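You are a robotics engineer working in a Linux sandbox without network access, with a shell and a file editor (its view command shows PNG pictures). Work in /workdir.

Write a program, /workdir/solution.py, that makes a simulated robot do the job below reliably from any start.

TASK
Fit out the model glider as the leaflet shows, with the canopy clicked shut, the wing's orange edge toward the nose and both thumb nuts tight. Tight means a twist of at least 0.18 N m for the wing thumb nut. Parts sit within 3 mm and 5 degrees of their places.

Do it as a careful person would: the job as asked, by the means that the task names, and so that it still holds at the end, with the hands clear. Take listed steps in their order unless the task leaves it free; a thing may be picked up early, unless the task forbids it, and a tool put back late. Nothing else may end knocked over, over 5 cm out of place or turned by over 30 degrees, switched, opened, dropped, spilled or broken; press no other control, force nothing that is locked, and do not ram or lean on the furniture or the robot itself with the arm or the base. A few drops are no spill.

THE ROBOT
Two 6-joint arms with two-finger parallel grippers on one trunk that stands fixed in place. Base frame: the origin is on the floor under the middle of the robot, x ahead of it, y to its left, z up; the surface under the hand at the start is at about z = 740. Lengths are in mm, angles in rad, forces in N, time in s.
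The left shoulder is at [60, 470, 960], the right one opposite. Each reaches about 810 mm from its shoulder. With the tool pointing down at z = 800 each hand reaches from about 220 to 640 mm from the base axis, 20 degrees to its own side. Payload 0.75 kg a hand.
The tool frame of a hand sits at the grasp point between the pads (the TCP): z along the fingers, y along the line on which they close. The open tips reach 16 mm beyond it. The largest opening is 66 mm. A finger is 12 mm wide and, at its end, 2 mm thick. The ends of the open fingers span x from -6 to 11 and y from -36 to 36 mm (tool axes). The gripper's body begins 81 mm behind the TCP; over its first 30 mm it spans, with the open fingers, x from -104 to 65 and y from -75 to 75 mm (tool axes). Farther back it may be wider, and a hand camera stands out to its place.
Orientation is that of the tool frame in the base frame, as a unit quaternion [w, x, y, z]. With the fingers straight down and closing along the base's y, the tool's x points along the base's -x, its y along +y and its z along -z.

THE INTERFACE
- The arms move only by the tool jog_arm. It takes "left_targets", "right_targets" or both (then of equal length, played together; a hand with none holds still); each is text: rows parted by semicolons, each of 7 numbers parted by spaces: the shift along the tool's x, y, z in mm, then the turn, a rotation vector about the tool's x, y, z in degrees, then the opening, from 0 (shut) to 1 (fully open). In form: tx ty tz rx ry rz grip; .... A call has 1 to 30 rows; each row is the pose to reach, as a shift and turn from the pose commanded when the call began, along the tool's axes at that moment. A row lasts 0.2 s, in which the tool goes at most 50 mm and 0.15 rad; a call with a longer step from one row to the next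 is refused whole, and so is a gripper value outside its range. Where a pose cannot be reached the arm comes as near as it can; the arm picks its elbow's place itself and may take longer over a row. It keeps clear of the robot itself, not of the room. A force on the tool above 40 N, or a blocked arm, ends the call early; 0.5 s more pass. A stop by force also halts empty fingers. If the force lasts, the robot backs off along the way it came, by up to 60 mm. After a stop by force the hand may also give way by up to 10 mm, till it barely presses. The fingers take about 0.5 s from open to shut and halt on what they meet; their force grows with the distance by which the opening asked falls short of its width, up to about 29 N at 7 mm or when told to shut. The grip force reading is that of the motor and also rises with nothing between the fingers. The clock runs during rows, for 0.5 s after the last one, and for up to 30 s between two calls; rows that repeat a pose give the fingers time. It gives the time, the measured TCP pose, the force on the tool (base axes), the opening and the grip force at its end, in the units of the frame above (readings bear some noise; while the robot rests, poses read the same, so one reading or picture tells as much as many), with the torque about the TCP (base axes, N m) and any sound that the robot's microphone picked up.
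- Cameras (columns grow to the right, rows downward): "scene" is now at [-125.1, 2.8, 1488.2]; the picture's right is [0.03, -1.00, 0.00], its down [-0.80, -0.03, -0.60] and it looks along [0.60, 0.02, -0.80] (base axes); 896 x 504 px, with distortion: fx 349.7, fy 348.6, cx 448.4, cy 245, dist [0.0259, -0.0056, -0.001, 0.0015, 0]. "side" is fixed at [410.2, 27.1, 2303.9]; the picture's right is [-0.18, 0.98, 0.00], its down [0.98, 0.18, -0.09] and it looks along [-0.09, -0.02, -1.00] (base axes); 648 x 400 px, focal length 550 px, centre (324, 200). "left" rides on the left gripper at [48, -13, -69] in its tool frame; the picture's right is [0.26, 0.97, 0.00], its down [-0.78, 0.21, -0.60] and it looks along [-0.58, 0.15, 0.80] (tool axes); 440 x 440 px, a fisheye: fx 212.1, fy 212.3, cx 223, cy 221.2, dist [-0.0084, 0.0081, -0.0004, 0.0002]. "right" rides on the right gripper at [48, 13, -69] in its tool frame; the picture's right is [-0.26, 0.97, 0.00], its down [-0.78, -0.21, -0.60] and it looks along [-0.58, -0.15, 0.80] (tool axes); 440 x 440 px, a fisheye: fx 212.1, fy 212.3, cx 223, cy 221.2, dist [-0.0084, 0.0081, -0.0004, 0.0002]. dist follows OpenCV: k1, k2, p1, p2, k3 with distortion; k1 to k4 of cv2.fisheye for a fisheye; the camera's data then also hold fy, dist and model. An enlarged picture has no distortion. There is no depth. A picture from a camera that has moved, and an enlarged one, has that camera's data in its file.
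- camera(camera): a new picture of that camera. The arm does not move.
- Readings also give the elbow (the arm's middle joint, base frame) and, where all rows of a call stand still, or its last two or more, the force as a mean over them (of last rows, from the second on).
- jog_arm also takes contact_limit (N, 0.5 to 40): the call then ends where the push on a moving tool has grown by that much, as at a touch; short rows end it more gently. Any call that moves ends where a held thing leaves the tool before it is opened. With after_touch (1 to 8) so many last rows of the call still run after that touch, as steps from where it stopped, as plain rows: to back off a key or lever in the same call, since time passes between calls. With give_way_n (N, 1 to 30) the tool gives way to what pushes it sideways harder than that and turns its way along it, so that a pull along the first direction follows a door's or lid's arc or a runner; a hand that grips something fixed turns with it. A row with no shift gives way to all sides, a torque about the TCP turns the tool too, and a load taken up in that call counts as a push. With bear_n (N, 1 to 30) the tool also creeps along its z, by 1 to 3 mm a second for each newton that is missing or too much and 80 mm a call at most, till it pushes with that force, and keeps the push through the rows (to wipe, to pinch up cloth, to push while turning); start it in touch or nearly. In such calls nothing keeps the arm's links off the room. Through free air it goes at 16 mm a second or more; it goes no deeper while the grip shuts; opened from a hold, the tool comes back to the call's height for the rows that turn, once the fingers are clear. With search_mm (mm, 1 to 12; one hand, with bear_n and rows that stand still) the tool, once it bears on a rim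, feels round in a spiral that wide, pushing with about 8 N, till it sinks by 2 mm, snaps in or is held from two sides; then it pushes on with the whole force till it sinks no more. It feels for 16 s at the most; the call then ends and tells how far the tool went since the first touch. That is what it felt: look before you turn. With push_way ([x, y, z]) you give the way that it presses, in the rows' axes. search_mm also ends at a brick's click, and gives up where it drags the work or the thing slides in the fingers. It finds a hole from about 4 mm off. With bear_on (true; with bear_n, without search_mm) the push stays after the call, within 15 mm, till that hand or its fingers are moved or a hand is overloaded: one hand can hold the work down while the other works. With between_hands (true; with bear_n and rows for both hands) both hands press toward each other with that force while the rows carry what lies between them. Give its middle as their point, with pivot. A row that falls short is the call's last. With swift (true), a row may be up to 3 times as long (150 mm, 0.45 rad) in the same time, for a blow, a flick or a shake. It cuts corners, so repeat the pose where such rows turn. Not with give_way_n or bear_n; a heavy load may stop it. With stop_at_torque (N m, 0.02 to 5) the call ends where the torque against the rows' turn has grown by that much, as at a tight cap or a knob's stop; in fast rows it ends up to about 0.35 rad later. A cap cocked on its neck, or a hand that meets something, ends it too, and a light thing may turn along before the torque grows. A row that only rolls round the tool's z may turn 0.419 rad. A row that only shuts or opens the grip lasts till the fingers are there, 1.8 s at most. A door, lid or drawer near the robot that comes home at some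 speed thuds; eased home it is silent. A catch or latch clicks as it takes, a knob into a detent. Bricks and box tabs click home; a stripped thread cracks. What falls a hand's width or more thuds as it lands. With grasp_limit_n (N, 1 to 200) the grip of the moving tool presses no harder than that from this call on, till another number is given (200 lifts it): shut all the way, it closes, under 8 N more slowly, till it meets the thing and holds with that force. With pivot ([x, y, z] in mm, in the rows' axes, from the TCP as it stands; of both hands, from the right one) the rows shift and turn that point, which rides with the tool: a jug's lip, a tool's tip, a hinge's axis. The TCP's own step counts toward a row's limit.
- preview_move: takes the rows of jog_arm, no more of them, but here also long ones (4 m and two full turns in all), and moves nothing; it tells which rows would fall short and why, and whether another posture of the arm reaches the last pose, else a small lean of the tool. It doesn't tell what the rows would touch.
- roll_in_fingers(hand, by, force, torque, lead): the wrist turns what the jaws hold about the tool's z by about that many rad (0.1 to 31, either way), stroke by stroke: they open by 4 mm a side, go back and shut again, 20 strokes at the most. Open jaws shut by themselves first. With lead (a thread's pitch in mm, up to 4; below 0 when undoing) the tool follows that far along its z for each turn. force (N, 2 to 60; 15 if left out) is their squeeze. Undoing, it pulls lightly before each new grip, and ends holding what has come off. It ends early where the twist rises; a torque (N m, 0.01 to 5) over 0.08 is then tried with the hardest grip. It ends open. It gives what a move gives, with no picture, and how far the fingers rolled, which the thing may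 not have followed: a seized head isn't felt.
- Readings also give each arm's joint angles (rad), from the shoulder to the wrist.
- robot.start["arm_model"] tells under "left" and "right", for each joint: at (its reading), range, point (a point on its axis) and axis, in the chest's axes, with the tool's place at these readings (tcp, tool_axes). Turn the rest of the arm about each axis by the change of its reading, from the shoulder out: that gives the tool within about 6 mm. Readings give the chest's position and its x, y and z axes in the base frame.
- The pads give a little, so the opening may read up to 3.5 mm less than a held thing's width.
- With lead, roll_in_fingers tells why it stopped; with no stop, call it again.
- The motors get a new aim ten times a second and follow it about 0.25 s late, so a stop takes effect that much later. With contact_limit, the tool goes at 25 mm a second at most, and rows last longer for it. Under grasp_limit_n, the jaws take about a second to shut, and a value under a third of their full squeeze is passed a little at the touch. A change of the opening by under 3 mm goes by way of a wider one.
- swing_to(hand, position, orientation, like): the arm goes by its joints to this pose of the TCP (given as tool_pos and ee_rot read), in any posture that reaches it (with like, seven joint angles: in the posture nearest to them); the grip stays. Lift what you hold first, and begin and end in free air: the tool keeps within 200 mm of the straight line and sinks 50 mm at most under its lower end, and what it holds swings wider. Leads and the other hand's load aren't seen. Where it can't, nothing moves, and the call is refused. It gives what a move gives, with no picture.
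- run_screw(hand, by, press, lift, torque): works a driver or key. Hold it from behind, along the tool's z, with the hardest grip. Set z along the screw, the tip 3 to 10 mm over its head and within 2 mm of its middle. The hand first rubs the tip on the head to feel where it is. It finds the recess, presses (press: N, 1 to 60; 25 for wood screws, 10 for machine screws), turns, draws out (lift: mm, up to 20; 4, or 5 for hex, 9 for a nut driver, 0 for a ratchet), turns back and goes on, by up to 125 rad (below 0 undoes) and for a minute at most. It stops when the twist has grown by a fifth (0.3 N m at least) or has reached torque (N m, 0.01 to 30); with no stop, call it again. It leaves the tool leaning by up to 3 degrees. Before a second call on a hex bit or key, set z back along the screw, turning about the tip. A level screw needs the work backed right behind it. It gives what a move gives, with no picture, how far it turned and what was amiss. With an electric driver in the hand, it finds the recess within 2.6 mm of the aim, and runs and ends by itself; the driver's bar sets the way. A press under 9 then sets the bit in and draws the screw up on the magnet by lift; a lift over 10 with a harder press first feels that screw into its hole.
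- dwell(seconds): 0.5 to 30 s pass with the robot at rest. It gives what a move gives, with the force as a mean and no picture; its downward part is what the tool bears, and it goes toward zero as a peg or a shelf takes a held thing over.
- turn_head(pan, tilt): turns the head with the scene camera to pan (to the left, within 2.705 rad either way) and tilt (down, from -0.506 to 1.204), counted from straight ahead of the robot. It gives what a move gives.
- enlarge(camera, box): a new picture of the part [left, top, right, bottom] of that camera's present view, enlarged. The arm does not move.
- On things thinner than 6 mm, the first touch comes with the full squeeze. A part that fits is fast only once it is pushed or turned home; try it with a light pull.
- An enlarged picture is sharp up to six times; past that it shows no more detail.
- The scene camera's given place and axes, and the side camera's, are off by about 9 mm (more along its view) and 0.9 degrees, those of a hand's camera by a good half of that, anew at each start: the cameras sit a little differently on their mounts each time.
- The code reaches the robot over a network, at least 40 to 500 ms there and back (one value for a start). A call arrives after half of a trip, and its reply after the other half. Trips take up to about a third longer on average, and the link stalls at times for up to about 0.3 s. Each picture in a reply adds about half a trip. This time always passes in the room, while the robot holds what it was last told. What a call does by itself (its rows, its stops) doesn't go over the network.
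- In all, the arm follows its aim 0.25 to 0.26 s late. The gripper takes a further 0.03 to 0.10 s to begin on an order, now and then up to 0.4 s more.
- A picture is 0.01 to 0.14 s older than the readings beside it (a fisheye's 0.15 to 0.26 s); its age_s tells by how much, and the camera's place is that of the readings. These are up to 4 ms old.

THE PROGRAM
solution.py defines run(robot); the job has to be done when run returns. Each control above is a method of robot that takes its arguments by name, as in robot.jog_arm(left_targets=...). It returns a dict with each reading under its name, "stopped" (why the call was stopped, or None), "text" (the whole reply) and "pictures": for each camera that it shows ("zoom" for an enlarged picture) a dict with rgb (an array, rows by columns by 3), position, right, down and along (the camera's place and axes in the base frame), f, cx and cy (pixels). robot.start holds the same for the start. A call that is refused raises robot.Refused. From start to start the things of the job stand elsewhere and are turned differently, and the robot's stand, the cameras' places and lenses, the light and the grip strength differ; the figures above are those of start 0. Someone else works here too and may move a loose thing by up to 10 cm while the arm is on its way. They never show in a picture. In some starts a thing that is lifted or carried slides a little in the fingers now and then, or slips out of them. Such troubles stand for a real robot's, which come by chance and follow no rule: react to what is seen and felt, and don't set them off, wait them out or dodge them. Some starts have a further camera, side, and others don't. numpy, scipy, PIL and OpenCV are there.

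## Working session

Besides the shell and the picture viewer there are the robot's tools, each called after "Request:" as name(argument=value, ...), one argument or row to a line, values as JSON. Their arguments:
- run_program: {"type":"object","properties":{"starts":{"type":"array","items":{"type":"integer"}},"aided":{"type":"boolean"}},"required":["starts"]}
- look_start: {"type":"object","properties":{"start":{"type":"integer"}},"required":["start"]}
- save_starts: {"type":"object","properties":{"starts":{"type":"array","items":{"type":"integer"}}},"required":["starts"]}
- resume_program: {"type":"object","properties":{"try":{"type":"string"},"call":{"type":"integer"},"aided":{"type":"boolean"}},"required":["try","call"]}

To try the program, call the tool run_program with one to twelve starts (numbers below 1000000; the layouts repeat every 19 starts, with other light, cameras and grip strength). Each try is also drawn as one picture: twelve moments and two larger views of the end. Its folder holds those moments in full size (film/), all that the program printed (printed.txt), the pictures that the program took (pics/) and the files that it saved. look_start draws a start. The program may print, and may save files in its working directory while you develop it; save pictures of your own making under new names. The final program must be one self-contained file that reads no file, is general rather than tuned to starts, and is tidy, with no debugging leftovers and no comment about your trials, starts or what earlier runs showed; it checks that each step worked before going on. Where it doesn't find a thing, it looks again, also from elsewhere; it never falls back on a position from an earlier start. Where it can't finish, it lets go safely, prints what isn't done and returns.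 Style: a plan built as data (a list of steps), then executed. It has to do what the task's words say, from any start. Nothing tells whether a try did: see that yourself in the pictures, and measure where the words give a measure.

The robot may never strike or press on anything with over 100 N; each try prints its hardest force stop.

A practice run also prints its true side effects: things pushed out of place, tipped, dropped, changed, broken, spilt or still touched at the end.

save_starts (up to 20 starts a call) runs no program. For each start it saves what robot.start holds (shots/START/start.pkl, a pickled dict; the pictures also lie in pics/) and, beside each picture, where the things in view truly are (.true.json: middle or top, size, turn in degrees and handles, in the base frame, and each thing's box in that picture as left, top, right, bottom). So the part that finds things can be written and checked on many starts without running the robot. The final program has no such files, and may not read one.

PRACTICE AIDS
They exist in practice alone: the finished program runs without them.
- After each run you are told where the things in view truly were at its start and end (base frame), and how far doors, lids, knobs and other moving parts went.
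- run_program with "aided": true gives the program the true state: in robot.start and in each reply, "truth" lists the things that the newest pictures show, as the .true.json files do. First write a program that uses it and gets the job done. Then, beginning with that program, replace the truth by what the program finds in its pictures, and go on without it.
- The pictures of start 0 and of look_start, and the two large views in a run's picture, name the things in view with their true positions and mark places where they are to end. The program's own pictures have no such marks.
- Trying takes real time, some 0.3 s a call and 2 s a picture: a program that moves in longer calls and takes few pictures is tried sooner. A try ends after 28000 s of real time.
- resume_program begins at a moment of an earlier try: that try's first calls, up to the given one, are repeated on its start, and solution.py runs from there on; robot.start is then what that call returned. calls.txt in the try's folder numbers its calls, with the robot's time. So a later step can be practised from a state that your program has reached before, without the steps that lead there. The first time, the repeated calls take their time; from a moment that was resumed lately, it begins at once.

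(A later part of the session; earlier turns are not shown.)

```bash
cd /workdir; cat src/i_finding.py src/j_skills.py
```

```text
# ---------------------------------------------------------------- finding the parts

SPOTS = np.array([(x, y, 0.0) for x in (-80, 90) for y in (-410, -260, -90, 90, 260, 410)])
FLOORS = np.array([0, -BOARD_THICKNESS, 10])
LEVEL = spread((5, 5, 0.3), (0.3, 0.3, 8))
LOOSE = spread((4, 4, 4), (10, 10, 10))
SURE = 0.55


def floor_under(point):
    return 0.0 if (np.abs(point[:2]) < BOARD_HALF).all() else -BOARD_THICKNESS


def aim_camera(world, point, distance=160.0, hand=None, unlike=()):
    """Brings a hand's camera over a point, from elsewhere than the given places. Returns the hand."""
    poses = shift(point) @ ATTITUDES @ shift(-35, 0, -distance)
    relief, options = world.relief(), []
    for candidate in [hand] if hand else [h for h in world.hands.values() if not h.holding]:
        eyes = (poses @ candidate.calibration.mount)[:, :3, 3]
        cost = working_cost(candidate, poses, FULL_GAP, relief) + 0.3 * np.abs(candidate.calibration.joints(poses) - candidate.joints).max(1)
        for place in unlike:
            cost += 3 * np.clip(1 - np.linalg.norm(eyes - place, axis=1) / (0.7 * distance + 40), 0, None)
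        options.append((cost.min() + np.linalg.norm(point - apply(world.base, SHOULDER[candidate.side])) / 150, candidate, poses[cost.argmin()]))
    cost, hand, target = min(options, key=lambda o: o[0])
    if not np.isfinite(cost):
        raise Trouble("no hand can get a view of that place")
    make_way_for(world, hand)
    travel(world, hand, target, opening=FULL_GAP, rest=1)
    return hand


class Standouts:
    """A map of how a view differs from the bare board and table."""
    CELL = 3.0

    def __init__(self, world, view):
        foot = view.at_height(view.centre, 0.0)[0] * 0.4 + view.T[:3, 3] * 0.6
        grid = np.mgrid[-330:331:self.CELL, -330:331:self.CELL].transpose(1, 2, 0) + foot[:2]
        self.points = np.c_[grid.reshape(-1, 2), np.full(grid.size // 2, 6.0)]
        self.view, self.size = view, grid.shape[:2]
        self.signal = view.read(view.signal, view.project(self.points).reshape(grid.shape))
        self.open = (view.faces(self.points, 6) & (apply(inverse(world.base), self.points)[:, 0] > 176)
                     & (np.abs(self.points[:, :2]) < BOARD_HALF + 170).all(1))
        hits = self.hits([world.table] + world.standing() + view.masks)
        self.bare, self.floor = np.zeros(self.size, np.float32), np.zeros_like(self.signal)
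        for number in (0, 1):
            surface = cv2.erode(np.float32((hits[0] == number) & (hits[1] == 0)), np.ones((3, 3)))
            weight = surface
            for _ in range(4):
                mean = cv2.GaussianBlur(self.signal * weight[..., None], (0, 0), 12) / (cv2.GaussianBlur(weight, (0, 0), 12)[..., None] + 1e-6)
                weight = surface / (1 + ((self.signal - mean) ** 2).sum(2) / 15 ** 2) ** 2
            self.bare += surface
            self.floor += mean * surface[..., None]

    def hits(self, bodies):
        """For each cell, the body and the solid that the view shows there."""
        eye = self.view.T[:3, 3]
        hits, numbers = cast(eye, unit(self.points[self.open] - eye), bodies), np.full((2, len(self.points)), -1)
        numbers[:, self.open] = hits.body, hits.solid
        return numbers.reshape(2, *self.size)

    def explain(self, part):
        self.bare *= 1 - cv2.dilate(np.float32(self.hits([part])[0] == 0), np.ones((5, 5)))

    def places(self, kind, count):
        """The places that stand out most in the way that a kind of part would."""
        weights = np.array([0.5, 1, 1], np.float32)
        change = (self.signal - self.floor) * weights
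        merit = np.linalg.norm(change, axis=2)
        if kind.paint not in ("gold", "steel"):
            along = (change * unit((CHANNELS @ COLOURS[kind.paint] - self.floor) * weights)).sum(2)
            merit = np.clip(3 * along - 2 * merit, 0, None)
        radius = min(np.ptp(kind.shape.corners, axis=0).mean() / 2, 25)
        merit = cv2.GaussianBlur(np.float32(np.minimum(merit, 70) * self.bare), (0, 0), 0.6 * radius / self.CELL).ravel()
        places = []
        while len(places) < count and merit.max() > 7:
            places.append(self.points[merit.argmax()])
            merit[np.linalg.norm(self.points - places[-1], axis=1) < 1.5 * radius + 8] = 0
        return places


def has_paint(world, part, view):
    """Whether the picture has the part's colour where the part is believed to be."""
    eye, bodies = view.T[:3, 3], world.scenery(view, part)
    points = apply(part.T, part.kind.centre + np.concatenate([s * (part.kind.skin - part.kind.centre) for s in (0.3, 0.55, 0.8)]))
    points = points[view.faces(points)]
    hits = cast(eye, unit(points - eye), bodies)
    materials = np.array([solid.material for solid in part.shape.solids])
    own = (hits.body == len(bodies) - 1) & (materials[hits.solid % len(materials)] == part.kind.paint)
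    if own.sum() < 3:
        return False
    light, *tint = view.read(view.signal, view.project(points[own])).mean(0)
    if part.kind.paint in ("black", "white", "steel"):
        return np.hypot(*tint) < 0.3 * light + 18 and dict(black=light < 130, white=light > 110, steel=light > 35)[part.kind.paint]
    return np.hypot(*tint) > 14 and angle_between(np.array(tint), (CHANNELS @ COLOURS[part.kind.paint])[1:]) < 40 * DEG


def level_pose(part):
    """The nearest pose in which the part rests on a floor, and by how much it is turned from that."""
    kind = part.kind
    ups = np.array([S[:3, :3] @ up for S in kind.symmetries for up, _ in kind.rests]) @ part.T[:3, :3].T
    up = ups[ups[:, 2].argmax()]
    T = shift(part.middle()) @ pose(swing_onto(up, Z)) @ shift(-part.middle()) @ part.T
    bottom = apply(T, kind.shape.corners)[:, 2].min()
    floor = FLOORS[np.abs(FLOORS - bottom).argmin()] if len(part.views) > 1 else floor_under(part.middle())
    return raised(T, floor - bottom), angle_between(up, Z)


def refine(world, part, view, reaches=(16, 6, 3)):
    """Fits a loose part to a new picture and to the one before. Returns how well it matches."""
    part.views = part.views[-1:] + [view]
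    support = world.fit_part(part, part.views, LOOSE, reaches)
    loose, (level, tilt) = part.T, level_pose(part)
    if tilt < 12 * DEG:
        part.T = level
        level_support = world.fit_part(part, part.views, LEVEL, (10, 5, 3))
        if level_support > support - 0.05:
            return level_support
    part.T = loose
    return support


def recognise(world, part, view, place):
    """Tries a part in all the ways it can lie at a place in a view. Returns how well the best matches."""
    kind, floor, guesses = part.kind, floor_under(place), []
    for up, _ in kind.rests:
        for yaw in kind.yaws(up, 20 * DEG):
            height = apply(kind.resting(up, yaw, 0, 0, floor), kind.centre)[2]
            part.T = kind.resting(up, yaw, *view.at_height(view.project(place), height)[0, :2], floor)
            guesses.append((world.fit_part(part, [view], LEVEL, (18, 6), tries=3), part.T))
    results = []
    for _, part.T in sorted(guesses, key=lambda g: -g[0])[:5]:
        part.views = []
        results.append((refine(world, part, view) * has_paint(world, part, view), part.T))
    support, part.T = max(results, key=lambda r: r[0])
    return support


def check_holders(world, view):
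    """Looks for parts in those of the kit's holders that a view shows."""
    for part in world.parts:
        if part.holder is not None and view.faces(apply(part.holder, part.kind.centre), 30)[0]:
            part.T, part.views, part.holder = part.holder, [view], None
            if world.fit_part(part, [view], LEVEL, (10, 5, 3)) * has_paint(world, part, view) < SURE:
                part.lose(part.middle())


def search_view(world, hand, view, wanted):
    """Looks for lost parts in the hand's present view."""
    check_holders(world, view)
    wanted = [part for part in wanted if part.T is None and part.holder is None]
    standouts, closeups, tried = Standouts(world, view) if wanted else None, [], set()

    def closeup(place):
        for close in closeups:
            if close.faces(place, 110)[0]:
                return close
        closeups.append(world.zoom(hand, view, place))
        return closeups[-1]

    for part in sorted(wanted, key=lambda p: (p.kind.paint in ("gold", "steel"), -len(p.kind.skin))):
        for place in standouts.places(part.kind, 3):
            if (part.name, *place) not in tried:
                tried.add((part.name, *place))
                if recognise(world, part, view if part.name == "wing" else closeup(place), place) > SURE:
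                    standouts.explain(part)
                    break
                part.T = None


def find_kit(world):
    """Finds the board, then each camera's place on its hand and each hand's place over the board."""
    robot = world.robot
    picture = robot.start["pictures"]["scene"]
    glances = [(0, 0.95), (0.25, 1.1), (-0.25, 0.8), (0, 1.2)]
    while not world.find_board(picture):
        if not glances:
            raise Trouble("the kit's board isn't in sight")
        pan, tilt = glances.pop(0)
        robot.turn_head(pan=pan, tilt=tilt)
        picture = robot.camera(camera="scene")["pictures"]["scene"]
    for hand, side in zip(world.hands.values(), (1, -1)):
        shots = []
        for spot in ((0, side * 130, 0), (-40, side * 330, 0)):
            aim_camera(world, np.array(spot, float), 190, hand)
            shots.append((world.snap(hand), hand.joints))
        if not world.find_fingers(hand, [view for view, _ in shots]):
            raise Trouble(f"the {hand.side} hand's camera doesn't show its fingers")
        for view, joints in shots:
            hand.calibration.moved(np.abs(joints - hand.joints))
            hand.joints = joints
            check_holders(world, world.look(hand, view))


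def find_parts(world, wanted=None):
    """Looks over the table till the wanted parts are found, going round a second time from elsewhere."""
    wanted = wanted or world.parts
    unvisited, eyes, here = [(0, spot) for spot in SPOTS] + [(1, spot) for spot in SPOTS], {}, None
    while unvisited:
        lost = [part for part in wanted if part.T is None]
        if not lost:
            return
        here = lost[0].last_seen if here is None else here
        unvisited.sort(key=lambda u: 1000 * u[0] + min(np.linalg.norm(u[1] - p.last_seen) for p in lost) + 0.5 * np.linalg.norm(u[1] - here))
        here = unvisited.pop(0)[1]
        hand = aim_camera(world, here, unlike=eyes.get(tuple(here), ()))
        view = world.look(hand)
        eyes[tuple(here)] = [view.T[:3, 3]]
        search_view(world, hand, view, [part for part in world.parts if part.T is None])
    if any(part.T is None for part in wanted):
        raise Trouble("can't find the " + ", ".join(part.name for part in wanted if part.T is None))


def confirm(world, hand, part):
    """Measures a loose part from close by, and looks around for it if it isn't there any more."""
    view = world.look(hand)
    close = view if part.name == "wing" else world.zoom(hand, view, part.middle(), np.ptp(part.shape.corners) / 2 + 25)
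    believed, views, results = part.T, part.views, []
    for mix_up in [np.eye(4)] + part.kind.mix_ups:
        part.T, part.views = believed @ mix_up, views
        results.append((refine(world, part, close) * has_paint(world, part, close), part.T))
    support, part.T = max(results, key=lambda r: r[0])
    if support < SURE:
        part.lose(apply(believed, part.kind.centre))
        search_view(world, hand, view, [part])
    return support >= SURE
# ---------------------------------------------------------------- picking up and setting down

def check_hold(hand):
    """Notes it if the part has left the fingers."""
    if hand.holding and hand.gap < max(2.0, 0.5 * hand.held_gap):
        part, hand.holding = hand.holding, None
        part.lose(hand.pose()[:3, 3])
        raise Trouble(f"the {part.name} slipped out of the fingers")


def way_up(T):
    """The steepest direction in which fingers at a pose can leave a thing without brushing it."""
    return unit(Z - T[2, 1] * T[:3, 1])


def pick_up(world, part, route):
    """Takes a part into the hand. Tells whether it did; if not, the part is to be planned for anew."""
    hand, planned, width = route.hand, part.T, route.grasp.width
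    make_way_for(world, hand)
    travel(world, hand, shift(HOVER * way_up(route.pick)) @ route.pick, opening=FULL_GAP, rest=1)
    if not confirm(world, hand, part):
        return False
    part.T = part.kind.nearest(part.T, planned)
    change = twist_between(planned, part.T)
    target, relief = part.T @ inverse(planned) @ route.pick, world.relief(part)
    if np.linalg.norm(change[:3]) > 12 or np.linalg.norm(change[3:]) > (5 if not part.kind.round else 8) * DEG:
        return False
    openings = np.minimum(width + np.array([22, 16, 10]), FULL_GAP)
    opening = next((gap for gap in openings if relief.clearance(target[None], gap)[0] > 1), openings[-1])
    up = way_up(target)
    above = min(np.ptp(apply(part.T, part.shape.corners)[:, 2]) + 4, 28)
    if hand.go(shift(above * up) @ target, step=12, opening=opening, rest=1):
        raise Trouble(f"something is in the way above the {part.name}")
    hand.settle(shift(above * up) @ target, up, 1.2, 2)
    if hand.go(shift(2 * up) @ target, step=7, rest=1):
        raise Trouble(f"something is in the way beside the {part.name}")
    world.look(hand)
    hand.settle(target, up, 0.7, 3)
    hand.grip(0)
    if not width - 5 < hand.gap < width + 3:
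        hand.grip(opening)
        hand.go(shift(HOVER * up) @ hand.pose(), step=12)
        return False
    T = hand.pose()
    hand.holding, hand.held_gap, part.seat, part.views = part, hand.gap, None, []
    # The fingers push the part to the middle between them.
    hand.hold = inverse(T) @ part.T
    hand.hold[1, 3] -= (inverse(T) @ target)[1, 3]
    if part.name == "nose" and np.linalg.norm(part.T[:3, 3] - HOLDERS["nose"][:3, 3]) < 10:
        hand.go(shift(0, 30, 0) @ T, step=5, free=False)
    hand.go(raised(hand.pose(), 30), step=10)
    check_hold(hand)
    return True


def let_go(hand, spare=9):
    """Opens the fingers a little and draws them away."""
    part, hand.holding = hand.holding, None
    part.T = hand.pose() @ hand.hold
    hand.grip(hand.gap + spare + 2)
    hand.go(shift(45 * way_up(hand.pose())) @ hand.pose(), step=10)
    hand.grip(FULL_GAP)


def set_down(world, hand, wish=None):
    """Puts the held part down on the board, as wished if that can be done."""
    part, relief = hand.holding, world.relief()
    goal = None if wish is None else plan_place(hand, wish[None], relief)
    if goal is None:
        goal = plan_place(hand, staging_poses(part.kind, relief)[0], relief)
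    if goal is None:
        raise Trouble(f"there is no way to put the {part.name} down")
    travel(world, hand, raised(goal, 25) @ inverse(hand.hold), rest=1)
    check_hold(hand)
    world.look(hand)
    hand.go(raised(goal, 4) @ inverse(hand.hold), step=7, rest=1)
    hand.settle(raised(goal, 2) @ inverse(hand.hold), within=1.0, tries=2)
    hand.creep(raised(goal, -1) @ inverse(hand.hold), free=False)
    let_go(hand)
    part.T = goal


def fetch(world, seat):
    """Gets a part into a hand in such a way that it can go to its seat. Returns the hand."""
    for _ in range(12):
        goals = world.seat_pose(seat, seat.rest)[None]
        hand, staging = next((h for h in world.hands.values() if h.holding), None), None
        if not hand:
            loose = [part for part in world.parts if part.name == seat.name and not part.seat]
            find_parts(world, loose)
            routes = [(route, part) for part in loose for route in [plan_route(world, part, goals)] if route]
            if not routes:
                raise Trouble(f"no hand can bring the {seat.name} to its place")
            route, part = min(routes, key=lambda r: r[0].cost)
            if not pick_up(world, part, route):
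                continue
            hand, staging = route.hand, route.staging
        part = hand.holding
        if (staging is None and part.name == seat.name and can_finish(part.kind, hand.hold)
                and plan_place(hand, goals, world.relief()) is not None):
            return hand
        set_down(world, hand, staging)
    raise Trouble(f"can't get hold of the {seat.name}")


# ---------------------------------------------------------------- fitting

class Mating:
    """A held part on its way into a seat. Its progress is told by how far out of the seat it is."""

    def __init__(self, world, hand, seat):
        self.world, self.hand, self.seat, self.part = world, hand, seat, hand.holding
        goal = world.seat_pose(seat, seat.rest)
        self.alike = inverse(goal) @ plan_place(hand, goal[None], world.relief())

    def way(self):
        return self.world.seat_pose(self.seat)[:3, 2]

    def target(self, out):
        return self.world.seat_pose(self.seat, out) @ self.alike @ inverse(self.hand.hold)

    def offset(self):
        """Where the part is, in the axes of its seat."""
        return (inverse(self.world.seat_pose(self.seat)) @ self.hand.held_pose() @ inverse(self.alike))[:3, 3]

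    def out(self):
        return self.offset()[2]

    def look(self):
        check_hold(self.hand)
        self.world.look(self.hand)
        if not can_finish(self.part.kind, self.hand.hold) or joint_room(self.hand.calibration.joints(self.target(self.seat.rest))) < -0.05:
            raise Trouble(f"the {self.part.name} has slid in the fingers")

    def approach(self):
        off = self.seat.depth + 9
        travel(self.world, self.hand, raised(self.target(off), 12), rest=1)
        self.look()
        self.hand.go(self.target(off), step=7, rest=1)

    def line_up(self):
        """Corrects by sight while the part closes in on the mouth of its seat."""
        for gap in (5, 2.5, 2, 2):
            self.hand.settle(self.target(self.seat.depth + gap), self.way(), 0.45, 3)
            self.look()
            if gap < 3 and np.linalg.norm(self.hand.miss(self.target(self.seat.depth + gap), self.way())[0]) < 0.7:
                break

    def advance(self, to, step=3.0):
        """Moves the part on, as long as it follows. Tells whether it got there."""
        self.world.disturb(0.7, 0.4)
        start = self.out()
        for out in np.linspace(start, to, int(abs(start - to) / step) + 2)[1:]:
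            self.hand.creep(self.target(out), self.way(), free=False)
            if self.out() > out + 2.5:
                return False
        return self.out() < to + 2

    def feel_for_mouth(self):
        way = self.hand.pose()[:3, :3].T @ -self.way()
        self.hand.command([self.hand.aim], rest=2, bear_n=5, search_mm=4, push_way=way.round(4).tolist())
        self.world.disturb()

    def enter(self):
        """Brings the part through the mouth of its seat: by sight, and by feel if that fails."""
        for attempt in range(4):
            self.line_up()
            self.advance(self.seat.depth - 5)
            self.look()
            if self.out() > self.seat.depth - 3 and attempt % 2:
                self.feel_for_mouth()
                self.look()
            if self.out() < self.seat.depth - 3 and np.linalg.norm(self.offset()[:2]) < 3:
                return
            self.hand.go(shift((self.seat.depth + 7 - self.out()) * self.way()) @ self.hand.pose(), step=5, rest=1)
            self.look()
        raise Trouble(f"the {self.part.name} won't go into its place")

    def push_home(self, overrun):
        self.advance(self.seat.rest, 4.0)
        if not self.seat.rest:
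            self.hand.push(-self.way(), overrun)
            self.hand.push(self.way(), 0.8 * overrun)

    def release(self):
        let_go(self.hand)
        self.part.T, self.part.seat = self.world.seat_pose(self.seat) @ self.alike, self.seat
        self.world.disturb()


def measure_seating(world, hand, part):
    """Looks at a fitted part. Returns by how much it is off its seat: a twist in the seat's axes."""
    view = world.look(hand)
    home, seat, part.seat = part.T, part.seat, None
    close = view if part.name == "wing" else world.zoom(hand, view, part.middle(), np.ptp(part.shape.corners) / 2 + 25)
    axes, results = world.seat_pose(seat), []
    for out in np.linspace(0, seat.depth, 3):
        part.T = shift(out * axes[:3, 2]) @ home
        support = world.fit_part(part, [close], spread((0.6, 0.6, 4), (2, 2, 1), axes), (16, 6, 3))
        results.append((support, twist_between(home, part.T)))
    support, twist = max(results, key=lambda r: r[0])
    part.T, part.seat = home, seat
    return support, (twist.reshape(2, 3) @ axes[:3, :3]).ravel()


def put_fingertips(world, point, hands, relief):
    """Brings a hand's shut fingertips down to just above a point. Returns the hand."""
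    poses = shift(point) @ ATTITUDES
    costs = np.array([working_cost(hand, raised(poses, 9), 0, relief) + 0.1 * np.abs(hand.calibration.joints(poses) - hand.joints).max(1)
                      for hand in hands])
    if not np.isfinite(costs.min()):
        raise Trouble("no hand can reach the place to press on")
    number, attitude = np.unravel_index(costs.argmin(), costs.shape)
    hand, target = hands[number], poses[attitude]
    if not world.held():
        make_way_for(world, hand)
    travel(world, hand, raised(target, 30), relief, opening=0, rest=1)
    before = world.fuselage.T
    world.look(hand)
    target = world.fuselage.T @ inverse(before) @ target
    hand.go(raised(target, 5), step=7, rest=1)
    hand.settle(raised(target, 2), within=1.0, tries=2)
    return hand


def bear_down(hand, force):
    """Pushes straight down in small steps till the force is reached."""
    for _ in range(int(force / 2)):
        if hand.resistance(-Z) > force or hand.push(-Z, 3):
            break


def lift_off(hand):
    hand.relax()
    hand.go(raised(hand.pose(), 40), step=10)
    hand.grip(FULL_GAP)


def press_home(world, part, force):
    point = apply(world.seat_pose(part.seat), part.seat.spot)
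    hand = put_fingertips(world, point, list(world.hands.values()), world.relief())
    bear_down(hand, force)
    lift_off(hand)
    world.disturb()
    return hand
```

```bash
cd /workdir; cat dev/harness.py dev/e7.py dev/mock.py dev/ld.py dev/build.py dev/lg.sh dev/replay.py dev/draw.py
```

```text
import os, pickle, time, json, glob, sys, traceback
np.set_printoptions(precision=2,suppress=True,linewidth=250)
START=int(os.path.basename(os.getcwd()).split('start')[-1].split('_')[0]) if 'start' in os.path.basename(os.getcwd()) else 0
LOG=None; ROB=None
def log(*a):
    global LOG
    if LOG is None: LOG=open('log.txt','a',buffering=1)
    print('[%d %.0f]'%(ROB.n,ROB.t) if ROB else '',*[round(x,2) if isinstance(x,float) else x for x in a],file=LOG)
class Rec:
    def __init__(s,robot,n=0):
        global ROB
        s.r=robot; s.start=robot.start; s.Refused=robot.Refused; s.n=n; s.t=0; s.calls=[]; ROB=s; s.wall=0
    def __getattr__(s,n):
        f=getattr(s.r,n)
        def g(**k):
            t=time.time(); s.n+=1; r=f(**k); s.wall+=time.time()-t; s.t=r.get('t',s.t); s.calls.append((s.n,n,k,{a:b for a,b in r.items() if a!='pictures'}))
            if r['stopped']: log('STOPPED',n,r['stopped'])
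            for line in r['text'].split('\n'):
                if n not in('camera','enlarge') and not line.startswith(('t:','left','right','chest','head','stop')): log('TEXT',line[:400])
            return r
        return g
    def save(s): pickle.dump(s.calls,open('calls.pkl','wb'))
def draw(view,counted,bodies,scale=1,most=500):
    im=cv2.resize(view.rgb[...,::-1],None,fx=scale,fy=scale,interpolation=cv2.INTER_CUBIC)
    for b in counted:
        e=Edges(view,b,bodies,most)
        if not len(e.uv): continue
        t=e.matches()
        for u,tt in zip(e.uv,t):
            x,y=((u+.5)*scale).astype(int); im[y:y+1+(scale>1),x:x+1+(scale>1)]=(0,255,0) if tt>.3 else (255,0,255)
    return im
def tw(A,B):
    d=twist_between(A,B); return np.r_[d[:3],d[3:]/DEG].round(2)
def _vget(s): d=dict(s.__dict__); d.pop('signal',None); d['rgb']=cv2.imencode('.png',d['rgb'])[1]; return d
def _vset(s,d): s.__dict__.update(d); s.rgb=cv2.imdecode(s.rgb,1); s.signal=cv2.GaussianBlur(s.rgb.astype(np.float32) @ CHANNELS.T, (0, 0), 0.6)
View.__getstate__=_vget; View.__setstate__=_vset
class P(pickle.Pickler):
    def persistent_id(s,o):
        if isinstance(o,Rec): return 'robot'
        if isinstance(o,Kind): return 'kind:'+[k for k,v in KINDS.items() if v is o][0]
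        if isinstance(o,Shape):
            for k,v in KINDS.items():
                if v.shape is o: return 'shape:'+k
            for k in('TABLE','BOARD','FUSELAGE'):
                if globals()[k] is o: return 'g:'+k
        if isinstance(o,type) and globals().get(o.__name__) is o and o.__module__==World.__module__: return 'g:'+o.__name__
class U(pickle.Unpickler):
    def persistent_load(s,i):
        if i=='robot': return ROB
        a,b=i.split(':'); return globals()[b] if a=='g' else KINDS[b] if a=='kind' else KINDS[b].shape
def dump(o,f): P(open(f,'wb')).dump(o)
def undump(f): return U(open(f,'rb')).load()
_look=World.look
def look(world,hand,view=None,**k):
    view=view or world.snap(hand); n=ROB.n if ROB else 0
    os.makedirs('ck',exist_ok=True); dump((world,hand.side,view),'ck/look%04d.pkl'%n)
    T0=hand.pose(); F0=world.fuselage.T; H0=hand.hold
    view=_look(world,hand,view,**k)
    bodies=[world.table]+world.standing()+[m for m in view.masks[:1]]+([hand.holding] if hand.holding else [])
    log('look',hand.side[0],'d',tw(T0,hand.pose()),'fus',tw(shift(10,0,0),world.fuselage.T)[[0,1,5]],'sup',Edges(view,world.fuselage,bodies).support(),
        *(['hold',tw(hand.pose()@H0,hand.held_pose()),hand.hold_support] if hand.holding else []))
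    im=draw(view,[b for b in bodies[1:] if not b.mask],bodies,2); cv2.imwrite('ck/look%04d.jpg'%n,im,[cv2.IMWRITE_JPEG_QUALITY,88])
    return view
World.look=look
NAMES={'nose ballast':'ballast','model battery':'battery','flight logger':'logger','canopy':'canopy','wing thumb nut':'nut','wingtip sensor':'sensor'}
def true_things(K): return json.load(open(glob.glob(f'/workdir/shots/{K%19}/pics/*scene.true.json')[0]))['things']
def true_board(K): return np.array([x for x in true_things(K) if 'board' in x['name']][0]['centre'][:2]+[752.])
def true_parts(K):
    th=json.load(open(glob.glob(f'/workdir/shots/{K%19}/pics/*scene.true.json')[0]))['things']; B=[x for x in th if 'board' in x['name']][0]['centre']; out=[]
    for t in th:
        if t['name'] in NAMES:
            p=Part(NAMES[t['name']]); p.T=shift(np.array(t['centre'])-[B[0],B[1],752])@turn(Z,(t['yaw']+(30 if p.name=='sensor' else 90))*DEG)@shift(-p.kind.centre); p.tilt=t['tilt']; out.append(p)
    return out

def fx(hand): return np.round(hand.force,1)
def wrap_log(owner,name,fmt):
    f=getattr(owner,name) if isinstance(owner,type) else globals()[name]
    def g(*a,**k):
        t=time.process_time(); r=f(*a,**k); m=fmt(r,*a,**k)
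        if m is not None: log(name,*m,*(['%.1fs'%(time.process_time()-t)] if time.process_time()-t>3 else []))
        return r
    setattr(owner,name,g) if isinstance(owner,type) else globals().__setitem__(name,g)
def lie(p): return None if p.T is None else (p.middle().round(1),'up',p.T[2,:3].round(2))
def shot(world,part,view,tag):
    if part.T is not None: cv2.imwrite('ck/%s%04d_%s.jpg'%(tag,ROB.n,part.name),draw(view,[part],world.scenery(view,part),2),[cv2.IMWRITE_JPEG_QUALITY,88])
LASTZOOM=[None]
_zoom=World.zoom
def zoom(world,*a,**k): LASTZOOM[0]=_zoom(world,*a,**k); dump((world,LASTZOOM[0]),'ck/zoom%04d.pkl'%ROB.n); return LASTZOOM[0]
World.zoom=zoom
wrap_log(None,'recognise',lambda r,w,p,v,pl:(shot(w,p,v,'rec'),(p.name,pl[:2].round(),r,lie(p)))[1])
wrap_log(None,'confirm',lambda r,w,h,p:(p.views and shot(w,p,p.views[-1],'con'),(p.name,r,lie(p),p.views and w.support(p,p.views[-1])))[1])
wrap_log(None,'plan_route',lambda r,w,p,g:(p.name,None) if r is None else (p.name,r.cost,r.hand.side,'z',r.pick[:3,2],'w',r.grasp.width,'stage',None if r.staging is None else r.staging[:3,3]))
wrap_log(None,'pick_up',lambda r,w,p,ro:(p.name,r,'gap',ro.hand.gap,fx(ro.hand)))
wrap_log(None,'set_down',lambda r,w,h,*a:(h.side,))
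wrap_log(None,'measure_seating',lambda r,w,h,p:(LASTZOOM[0] and shot(w,p,LASTZOOM[0],'seat'),(p.name,r[0],r[1][:3],r[1][3:]/DEG))[1])
wrap_log(World,'find_fingers',lambda r,w,h,v:(r,tw(inverse(TIP)@h.given_mount,h.calibration.mount))) if 0 else None
def ms(m): return (m.offset(),'rot',tw(m.target(m.out()),m.hand.pose())[3:],'F',fx(m.hand))
for n in('look','advance','feel_for_mouth','push_home'): wrap_log(Mating,n,lambda r,m,*a:(r if r is not None else '',*ms(m)))
wrap_log(Hand,'push',lambda r,h,way,d,**k:(d,h.pose()[:3,3],fx(h)))
wrap_log(Hand,'creep',lambda r,h,T,*a,**k:(h.side[0],tw(T,h.pose()),fx(h)))
wrap_log(Hand,'grip',lambda r,h,o,**k:(o,h.gap,h.pose()[:3,3]))
def report(world):
    for t in true_parts(START):
        ps=[p for p in world.parts if p.name==t.name and p.T is not None]
        p=min(ps,key=lambda p:np.linalg.norm(p.middle()-t.middle())) if ps else None
        log('FOUND',t.name,'tilt',t.tilt,*(('MISSING',) if p is None else (p.middle()-t.middle(),'tilt',round(angle_between(p.T[:3,2],Z)/DEG))))
def S_(name,x,y,z,depth,rest=0,spot=None,R=np.eye(4)): return Seat(name,shift(x,y,z)@R,depth,rest,spot)
SEATS={'ballast':S_('ballast',0,132.5,75,8,0,(0,0,24)),'battery':S_('battery',0,96.5,75,8,0,(0,0,24)),'logger':S_('logger',0,58.5,75,8,0,(0,0,24)),'canopy':S_('canopy',0,94.5,75,8,0,(0,0,32)),
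 'nose':S_('nose',0,172,AXIS,24,R=turn(X,-90*DEG)),'tailplane':S_('tailplane',0,-153,75,20,3,(0,0,8)),'fin':S_('fin',0,-153,83,12),'wing':S_('wing',0,-5,75,24,10,(0,0,9)),
 'nut0':S_('nut',-30,-5,84,15,0),'nut1':S_('nut',30,-5,84,15,0),'sensor0':S_('sensor',-152,3,76,8),'sensor1':S_('sensor',152,3,76,8)}
def plain(world,seat):
    hand=fetch(world,seat); m=Mating(world,hand,seat); m.approach(); m.enter(); m.push_home(dict(sensor=2,canopy=9).get(seat.name,4)); m.look(); m.release()
    s,d=measure_seating(world,hand,m.part)
    if seat.spot and (d[2]>1.2 or seat.name in('wing','canopy')):
        hand=press_home(world,m.part,20 if seat.name=='canopy' else 10); measure_seating(world,hand,m.part)
def nose(world,seat):
    hand=fetch(world,seat); m=Mating(world,hand,seat); m.approach()
    helper=put_fingertips(world,apply(world.fuselage.T,(0,-5,75)),[world.other(hand)],world.relief()); bear_down(helper,22); world.disturb(); m.look()
    m.enter(); m.advance(0,4.0); m.look()
    for k in range(8):
        hand.push(-m.way(),6); log('NOSE',*ms(m),'helper',helper.pose()[:3,3])
        if k%2: world.disturb(); m.look()
        if hand.sounds[-1:]==['snap'] or hand.resistance(-m.way())>24: break
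    m.look(); hand.relax(); log('relaxed',*ms(m)); m.release(); measure_seating(world,hand,m.part); lift_off(helper)
def nut(world,seat):
    hand=fetch(world,seat); m=Mating(world,hand,seat)
    q=hand.calibration.joints(m.target(15)); m.alike=m.alike@turn(Z,q[5]*JOINT_SIGNS[hand.side][5]+2.3)
    log('roll at',hand.calibration.joints(m.target(15)),'axis off',(TIP@hand.hold)[:3,3])
    m.approach(); m.line_up(); m.advance(11.5); m.look()
    def st(t): log(t,*ms(m)[:1],'F',fx(hand),'twist',hand.twisting,'roll',hand.roll_angle(),'gap',hand.gap)
    for k in range(5): hand.roll(1.0,0.3); st('ROLL')
    m.look(); hand.push(Z,7); st('PULL'); hand.push(-Z,7); st('BACK')
    for k in range(5):
        r=hand.call('roll_in_fingers',hand=hand.side,by=10,lead=LEAD.get(START,2),torque=0.25,force=20); st('RIF'); hand.opening=hand.gap
        if r: break
    hand.holding=None; m.part.T=world.seat_pose(seat); m.part.seat=seat; hand.grip(40); hand.go(raised(hand.pose(),40),step=10); hand.grip(66); world.disturb(); measure_seating(world,hand,m.part)
def hover(world):
    for p in world.parts:
        if p.name in HOLDERS: continue
        for h in world.hands.values(): h.c=grasp_costs(h,p.kind,p.T[None],world.relief(p),10)
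        h=min(world.hands.values(),key=lambda h:h.c[0].min()); T=h.c[1].reshape(-1,4,4)[h.c[0].argmin()]; log('pick cost',p.name,h.c[0].min())
        if np.isfinite(h.c[0].min()): make_way_for(world,h); travel(world,h,raised(T,HOVER),rest=1); v=world.look(h); dump((world,h.side,v),'ck/hover%04d.pkl'%ROB.n); world.zoom(h,v,p.middle(),np.ptp(p.shape.corners)/2+25)
        for h in world.hands.values(): del h.c
_sv=search_view
def search_view(world,hand,view,wanted):
    if START in ORDER and not FAILS: FAILS.append(1); _sv(world,hand,view,wanted)
    else: raise RuntimeError('lost')
FAILS=[]; SURE=0.4
def run(robot):
    robot=Rec(robot); t0=time.time()
    try:
        world=World(robot); find_kit(world)
        log('holders',[(p.name,p.holder is None,None if p.T is None else tw(HOLDERS[p.name],p.T)) for p in world.parts if p.name in HOLDERS])
        truth=true_parts(START)
        if START not in ORDER:
            for spot in ((60,-330,0),(-70,-430,0),(90,-430,0),(-70,-230,0),(60,300,0),(-70,400,0)):
                h=aim_camera(world,np.array(spot,float)); v=world.look(h); check_holders(world,v); dump((world,h.side,v),'ck/survey%04d.pkl'%robot.n)
                for t in truth:
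                    if v.faces(t.middle(),15)[0] and np.linalg.norm(t.middle()-spot)<(190 if t.name in('sensor','canopy') else 130): world.zoom(h,v,t.middle())
        for t in truth:
            p=[p for p in world.parts if p.name==t.name and p.T is None][0]; p.T=t.T
            if t.tilt>45: p.T=p.kind.resting(-Z if t.tilt>150 else Y if p.name=='sensor' else X,0.4,*t.middle()[:2],floor_under(t.middle()))
        for p in world.parts:
            if p.T is None: p.T=HOLDERS[p.name]
        for name in ORDER.get(START,['hover']):
            log('=====',name); dump((world,name),'ck/step%04d.pkl'%robot.n)
            if name=='hover': hover(world); continue
            seat=SEATS[name]
            try: dict(nose=nose,nut=nut).get(seat.name,plain)(world,seat)
            except Trouble as e:
                log('TROUBLE',e)
                for h in world.hands.values():
                    h.go(raised(h.pose(),40),step=10) if h.pose()[2,3]<150 else None
                    if h.holding: set_down(world,h)
        for h in world.hands.values(): park(world,h)
    except Exception: log(traceback.format_exc()); print(traceback.format_exc()[-600:])
    finally: robot.save(); log('wall',time.time()-t0,robot.wall,time.process_time())
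LEAD={27:1.0}
ORDER={0:['ballast','battery','logger','canopy'],8:['canopy','nose','tailplane','fin'],19:['wing','nut0','nut1'],27:['wing','nut0','sensor0'],3:['nose','wing','nut0']}
# dry run: ideal arm, flat rendered pictures, no contact
import sys,os,pickle; sys.path.insert(0,'/workdir'); K=int(sys.argv[1]); os.makedirs(f'/tmp/mock_start{K}',exist_ok=True); os.chdir(f'/tmp/mock_start{K}'); os.system('rm -rf log.txt ck')
from solution import *
import solution
class Mock:
    class Refused(Exception): pass
    def __init__(s):
        s.start=pickle.load(open(f'/workdir/shots/{K%19}/start.pkl','rb')); s.t=0; s.h={k:Hand(s,k) for k in('left','right')}
        s.aim={k:h.aim for k,h in s.h.items()}; s.gap=dict(left=66.,right=66.); s.mount={k:inverse(h.read_pose)@View(s.start['pictures'][k]).given for k,h in s.h.items()}
        s.base=shift(-true_board(K)); s.parts=true_parts(K)+[Part(k,T) for k,T in HOLDERS.items()]; s.held={}; s.fus=Body(FUSELAGE,shift(10,0,0))
        for p in s.parts:
            if getattr(p,'tilt',0)>45: p.T=p.kind.resting(-Z if p.tilt>150 else Y if p.name=='sensor' else X,0.4,*p.middle()[:2],floor_under(p.middle()))
    def T(s,k): return forward(k,backward(k,s.aim[k])+SAG)[0]
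    def H(s,k): return s.base@s.T(k)@TIP
    def reply(s):
        r=dict(stopped=None,text='t: 0',t=s.t,pictures={})
        for k in s.h: T=s.T(k); r.update({k+'_tool_pos':T[:3,3],k+'_ee_rot':np.roll(Rotation.from_matrix(T[:3,:3]).as_quat(),1),k+'_finger_gap':s.gap[k],k+'_wrist_force':[0,0,0],k+'_wrist_torque':[0,0,0]})
        return r
    def jog_arm(s,**k):
        for h in s.h:
            if h+'_targets' in k:
                rows=np.array([r.split() for r in k[h+'_targets'].split(';')],float); assert len(rows)<=30
                D=[np.eye(4)]+[screw(np.r_[r[:3],r[3:6]*DEG]) for r in rows]
                for a,b in zip(D,D[1:]): d=twist_between(a,b); assert np.linalg.norm(d[:3])<=50 and np.linalg.norm(d[3:5])<=.15 and np.linalg.norm(d[3:])<=.419,d
                want=rows[-1,6]*66; width=0
                if h in s.held and want>s.gap[h]: del s.held[h]
                if h not in s.held and want<1 and s.gap[h]>5:
                    for p in s.parts+[s.fus]:
                        ys=[y for y in np.arange(-33,33,.5) if p.shape.depth_inside(apply(inverse(p.T)@s.H(h),[(0,y,-1.0)]),0.01)>0]
                        if ys: s.held[h]=([(q,inverse(s.H(h))@q.T) for q in ([p] if p is not s.fus else [p]+[q for q in s.parts if q.middle()[2]>50])],np.ptp(ys)); break
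                s.aim[h]=s.aim[h]@D[-1]; s.gap[h]=s.held[h][1] if h in s.held else want; s.t+=.2*len(rows)+.7
                if h in s.held:
                    for q,D in s.held[h][0]: q.T=s.H(h)@D
        return s.reply()
    def render(s,p):
        v=View(p); v.T=s.base@v.given; g=np.mgrid[0:440,0:440][::-1].reshape(2,-1).T
        bodies=[Body(TABLE,np.eye(4)),Body(BOARD,np.eye(4)),s.fus]+s.parts+[Body(finger_pair(s.gap[k],FINGER,*KNUCKLE),s.H(k)) for k in s.h]
        h=cast(v.T[:3,3],v.rays(g),bodies); c=np.where(np.isnan(h.colour),np.where(h.body[:,None]<0,90,120),h.colour)*(0.75+0.25*(h.normal@unit(np.array([-.3,.2,1]))))[:,None]
        p['rgb']=cv2.GaussianBlur(c.reshape(440,440,3).astype(np.float32),(0,0),.8).clip(0,255).astype(np.uint8); return p
    def pic(s,camera):
        p=dict(s.start['pictures'][camera])
        if camera in s.h: T=s.T(camera)@s.mount[camera]; p.update(position=T[:3,3],right=T[:3,0],down=T[:3,1],along=T[:3,2])
        return p
    def camera(s,camera): p=s.pic(camera); return dict(stopped=None,text='',pictures={camera:s.render(p) if camera in s.h else p})
    def enlarge(s,camera,box):
        p=s.pic(camera)
        if camera in s.h:
            v=View(p); v.T=np.eye(4); r=v.rays(np.array(box).reshape(2,2)); r=r[:,:2]/r[:,2:]; f=440/np.ptp(r,axis=0).max(); c=220-f*r.mean(0)
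            p={k:p[k] for k in('rgb','position','right','down','along')}; p.update(f=f,cx=c[0],cy=c[1]); p=s.render(p)
        return dict(stopped=None,text='',pictures={'zoom':p})
    def __getattr__(s,n): return lambda **k:s.reply()
run(Mock())
# offline: src + harness in one namespace
import sys,glob,os
sys.path.insert(0,'/workdir/dev')
for f in sorted(glob.glob('/workdir/src/*.py'))+['/workdir/dev/harness.py']: exec(compile(open(f).read(),f,'exec'))
from mont import mont
def log(*a): print(*[round(x,2) if isinstance(x,float) else x for x in a])
def pic(f):
    d=json.load(open(f[:-4]+'.json')); d['rgb']=cv2.imread(f)[...,::-1].copy(); return d
import glob,sys
text='\n\n'.join(open(f).read().rstrip('\n')+'\n' for f in sorted(glob.glob('/workdir/src/*.py')))
for f in sys.argv[1:]: text+='\n\n'+open(f).read()
open('/workdir/solution.py','w').write(text)
#!/bin/bash
grep -v -E "TEXT stop" /workdir/runs/$1/log.txt | sed -E 's/ +/ /g; s/\[ /[/g; s/ \]/]/g; s/([0-9]\.[0-9])[0-9]/\1/g; s/-?0\.0/0/g; s/\. / /g; s/\.\]/]/g; s/; the commanded pose is now the measured one/; CMD=M/; s/jog_arm stopped in //; s/ \(the readings are from after the stop\)//'
exec(open('/workdir/dev/ld.py').read())
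run=sys.argv[1]; upto=int(sys.argv[2]); os.makedirs('/tmp/rp',exist_ok=True)
files=sorted(glob.glob(f'/workdir/runs/{run}/ck/look*.pkl')); os.chdir('/tmp/rp')
class Fake:
    def __init__(s,start): s.start=start
K=int(run.split('start')[-1])
st=dict(pickle.load(open(f'/workdir/shots/{K%19}/start.pkl','rb')))
w0,_,_=undump(files[0]); world=w0
for side,h in world.hands.items():
    vs=[v for _,s,v in map(undump,files[:5]) if s==side]; h.calibration=Calibration(side,world.base,None); print(world.find_fingers(h,vs))
world.fuselage.T=shift(10,0,0); world.fuselage_doubt=np.linalg.inv(spread((8, 8, 0.05), (0.05, 0.05, 3)))
class ROB: n=0;t=0
for f in files:
    ROB.n=int(f[-8:-4])
    if ROB.n>upto: break
    w,side,v=undump(f); h=world.hands[side]; g=w.hands[side]
    h.calibration.moved(np.abs(g.joints-h.joints)); h.joints,h.gap=g.joints,g.gap
    if len(world.parts)!=len(w.parts): world.parts=[Part(p.name,p.T) for p in w.parts]
    for p,o in zip(world.parts,w.parts):
        if o.seat and not p.seat: p.seat=o.seat; p.T=world.fuselage.T@inverse(w.fuselage.T)@o.T; world.disturb()
        if o is g.holding and h.holding is not p: h.holding,h.hold=p,g.hold
    if not g.holding: h.holding=None
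    else: world.disturb(.7,.4)
    print(ROB.n,end=' '); t=time.time(); world.look(h,v)
def draw(view,counted,bodies,scale=1,most=700):
    im=cv2.resize(view.rgb[...,::-1],None,fx=scale,fy=scale,interpolation=cv2.INTER_CUBIC)
    for b in counted:
        e=Edges(view,b,bodies,most)
        if not len(e.uv): continue
        t=e.matches()
        for u,tt in zip(e.uv,t):
            x,y=((u+.5)*scale).astype(int); im[y:y+1+(scale>1),x:x+1+(scale>1)]=(0,255,0) if tt>.3 else (255,0,255)
    return im
def tw(A,B):
    d=twist_between(A,B); return np.r_[d[:3],d[3:]/DEG].round(2)
```

```bash
cd /workdir; ls runs | tr '\n' ' '; ls runs/011_start12/ck | tr '\n' ' '; ls w/*.png pics | head -30; cat shots/0/pics/*scene.true.json | head -c 3500
```

```text
002_start0 003_start0 004_start0 004_start5 005_start0 005_start5 006_start0 007_start0 008_start15 009_start0 009_start19 009_start27 009_start8 010_start0 010_start8 011_start0 011_start1 011_start12 011_start14 011_start17 011_start19 011_start2 011_start27 011_start3 011_start4 011_start6 011_start8 012_start0 012_start3 012_start8 hover0035.pkl hover0038.pkl hover0041.pkl hover0044.pkl hover0048.pkl hover0051.pkl hover0054.pkl hover0057.pkl look0005.jpg look0005.pkl look0010.jpg look0010.pkl look0012.jpg look0012.pkl look0016.jpg look0016.pkl look0020.jpg look0020.pkl look0022.jpg look0022.pkl look0027.jpg look0027.pkl look0030.jpg look0030.pkl look0035.jpg look0035.pkl look0038.jpg look0038.pkl look0041.jpg look0041.pkl look0044.jpg look0044.pkl look0048.jpg look0048.pkl look0051.jpg look0051.pkl look0054.jpg look0054.pkl look0057.jpg look0057.pkl step0033.pkl survey0012.pkl survey0016.pkl survey0020.pkl survey0022.pkl survey0027.pkl survey0030.pkl zoom0013.pkl zoom0014.pkl zoom0017.pkl zoom0018.pkl zoom0023.pkl zoom0024.pkl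 zoom0028.pkl zoom0031.pkl zoom0032.pkl zoom0033.pkl zoom0036.pkl zoom0039.pkl zoom0042.pkl zoom0045.pkl zoom0049.pkl zoom0052.pkl zoom0055.pkl zoom0058.pkl w/all.png
w/m.png
w/m2.png

pics:
{"time_s": 0.0, "things": [{"name": "glider fuselage", "centre": [405.0, -37.0, 801.0], "size": [376.0, 92.0, 99.0], "yaw": -90.0, "tilt": 0, "foot_top_z": [752.0, 851.0], "box": [401, 220, 559, 270]}, {"name": "nose ballast", "centre": [270.0, 368.0, 764.0], "size": [24.0, 26.0, 24.0], "yaw": -4.0, "tilt": 0, "foot_top_z": [752.0, 776.0], "box": [295, 287, 312, 302]}, {"name": "model battery", "centre": [305.0, 275.0, 764.0], "size": [40.0, 26.0, 24.0], "yaw": -90.0, "tilt": 0, "foot_top_z": [752.0, 776.0], "box": [336, 276, 358, 291]}, {"name": "flight logger", "centre": [257.0, 415.0, 752.0], "size": [28.0, 26.0, 24.0], "yaw": -2.0, "tilt": 0, "foot_top_z": [740.0, 764.0], "box": [274, 294, 293, 310]}, {"name": "glider wing", "centre": [295.0, -45.0, 766.0], "size": [56.0, 354.0, 9.0], "yaw": 0.0, "tilt": 0, "foot_top_z": [762.0, 771.0], "box": [404, 278, 562, 303]}, {"name": "wingtip sensor", "centre": [537.0, -527.0, 748.0], "size": [17.0, 20.0, 36.0], "yaw": -58.0, "tilt": 90, "foot_top_z": [736.0, 761.0], "box": [652, 215, 665, 226]}, {"name": "wingtip sensor", "centre": [338.0, -345.0, 770.0], "size": [17.0, 20.0, 36.0], "yaw": 101.0, "tilt": 0, "foot_top_z": [752.0, 788.0], "box": [605, 271, 616, 283]}, {"name": "tailplane", "centre": [435.0, -315.0, 766.0], "size": [46.0, 126.0, 8.0], "yaw": -90.0, "tilt": 0, "foot_top_z": [762.0, 770.0], "box": [575, 224, 602, 267]}, {"name": "tail fin", "centre": [470.0, -418.0, 789.0], "size": [52.0, 13.0, 75.0], "yaw": -90.0, "tilt": 0, "foot_top_z": [752.0, 827.0], "box": [614, 219, 647, 241]}, {"name": "glider nose", "centre": [485.0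, 303.0, 786.0], "size": [32.0, 32.0, 51.0], "yaw": 89.0, "tilt": 90, "foot_top_z": [769.0, 802.0], "box": [340, 215, 358, 227]}, {"name": "canopy", "centre": [372.0, 337.0, 768.0], "size": [114.0, 40.0, 32.0], "yaw": 92.0, "tilt": 0, "foot_top_z": [752.0, 784.0], "box": [303, 250, 353, 269]}, {"name": "wing thumb nut", "centre": [328.0, -530.0, 747.0], "size": [26.0, 26.0, 15.0], "yaw": -116.0, "tilt": 0, "foot_top_z": [740.0, 755.0], "box": [683, 281, 697, 293]}, {"name": "wing thumb nut", "centre": [561.0, -388.0, 747.0], "size": [26.0, 26.0, 15.0], "yaw": 29.0, "tilt": 0, "foot_top_z": [740.0, 755.0], "box": [599, 209, 610, 218]}, {"name": "glider kit board", "centre": [395.0, -45.0, 771.0], "size": [860.0, 270.0, 62.0], "yaw": -90.0, "tilt": 0, "foot_top_z": [740.0, 802.0], "box": [298, 212, 676, 314]}, {"name": "glider leaflet", "centre": [726.0, -30.0, 873.0], "size": [420.0, 193.0, 265.0], "yaw": -92.0, "tilt": 0, "foot_top_z": [740.0, 1005.0], "box": [400, 81, 561, 199]}]}
```

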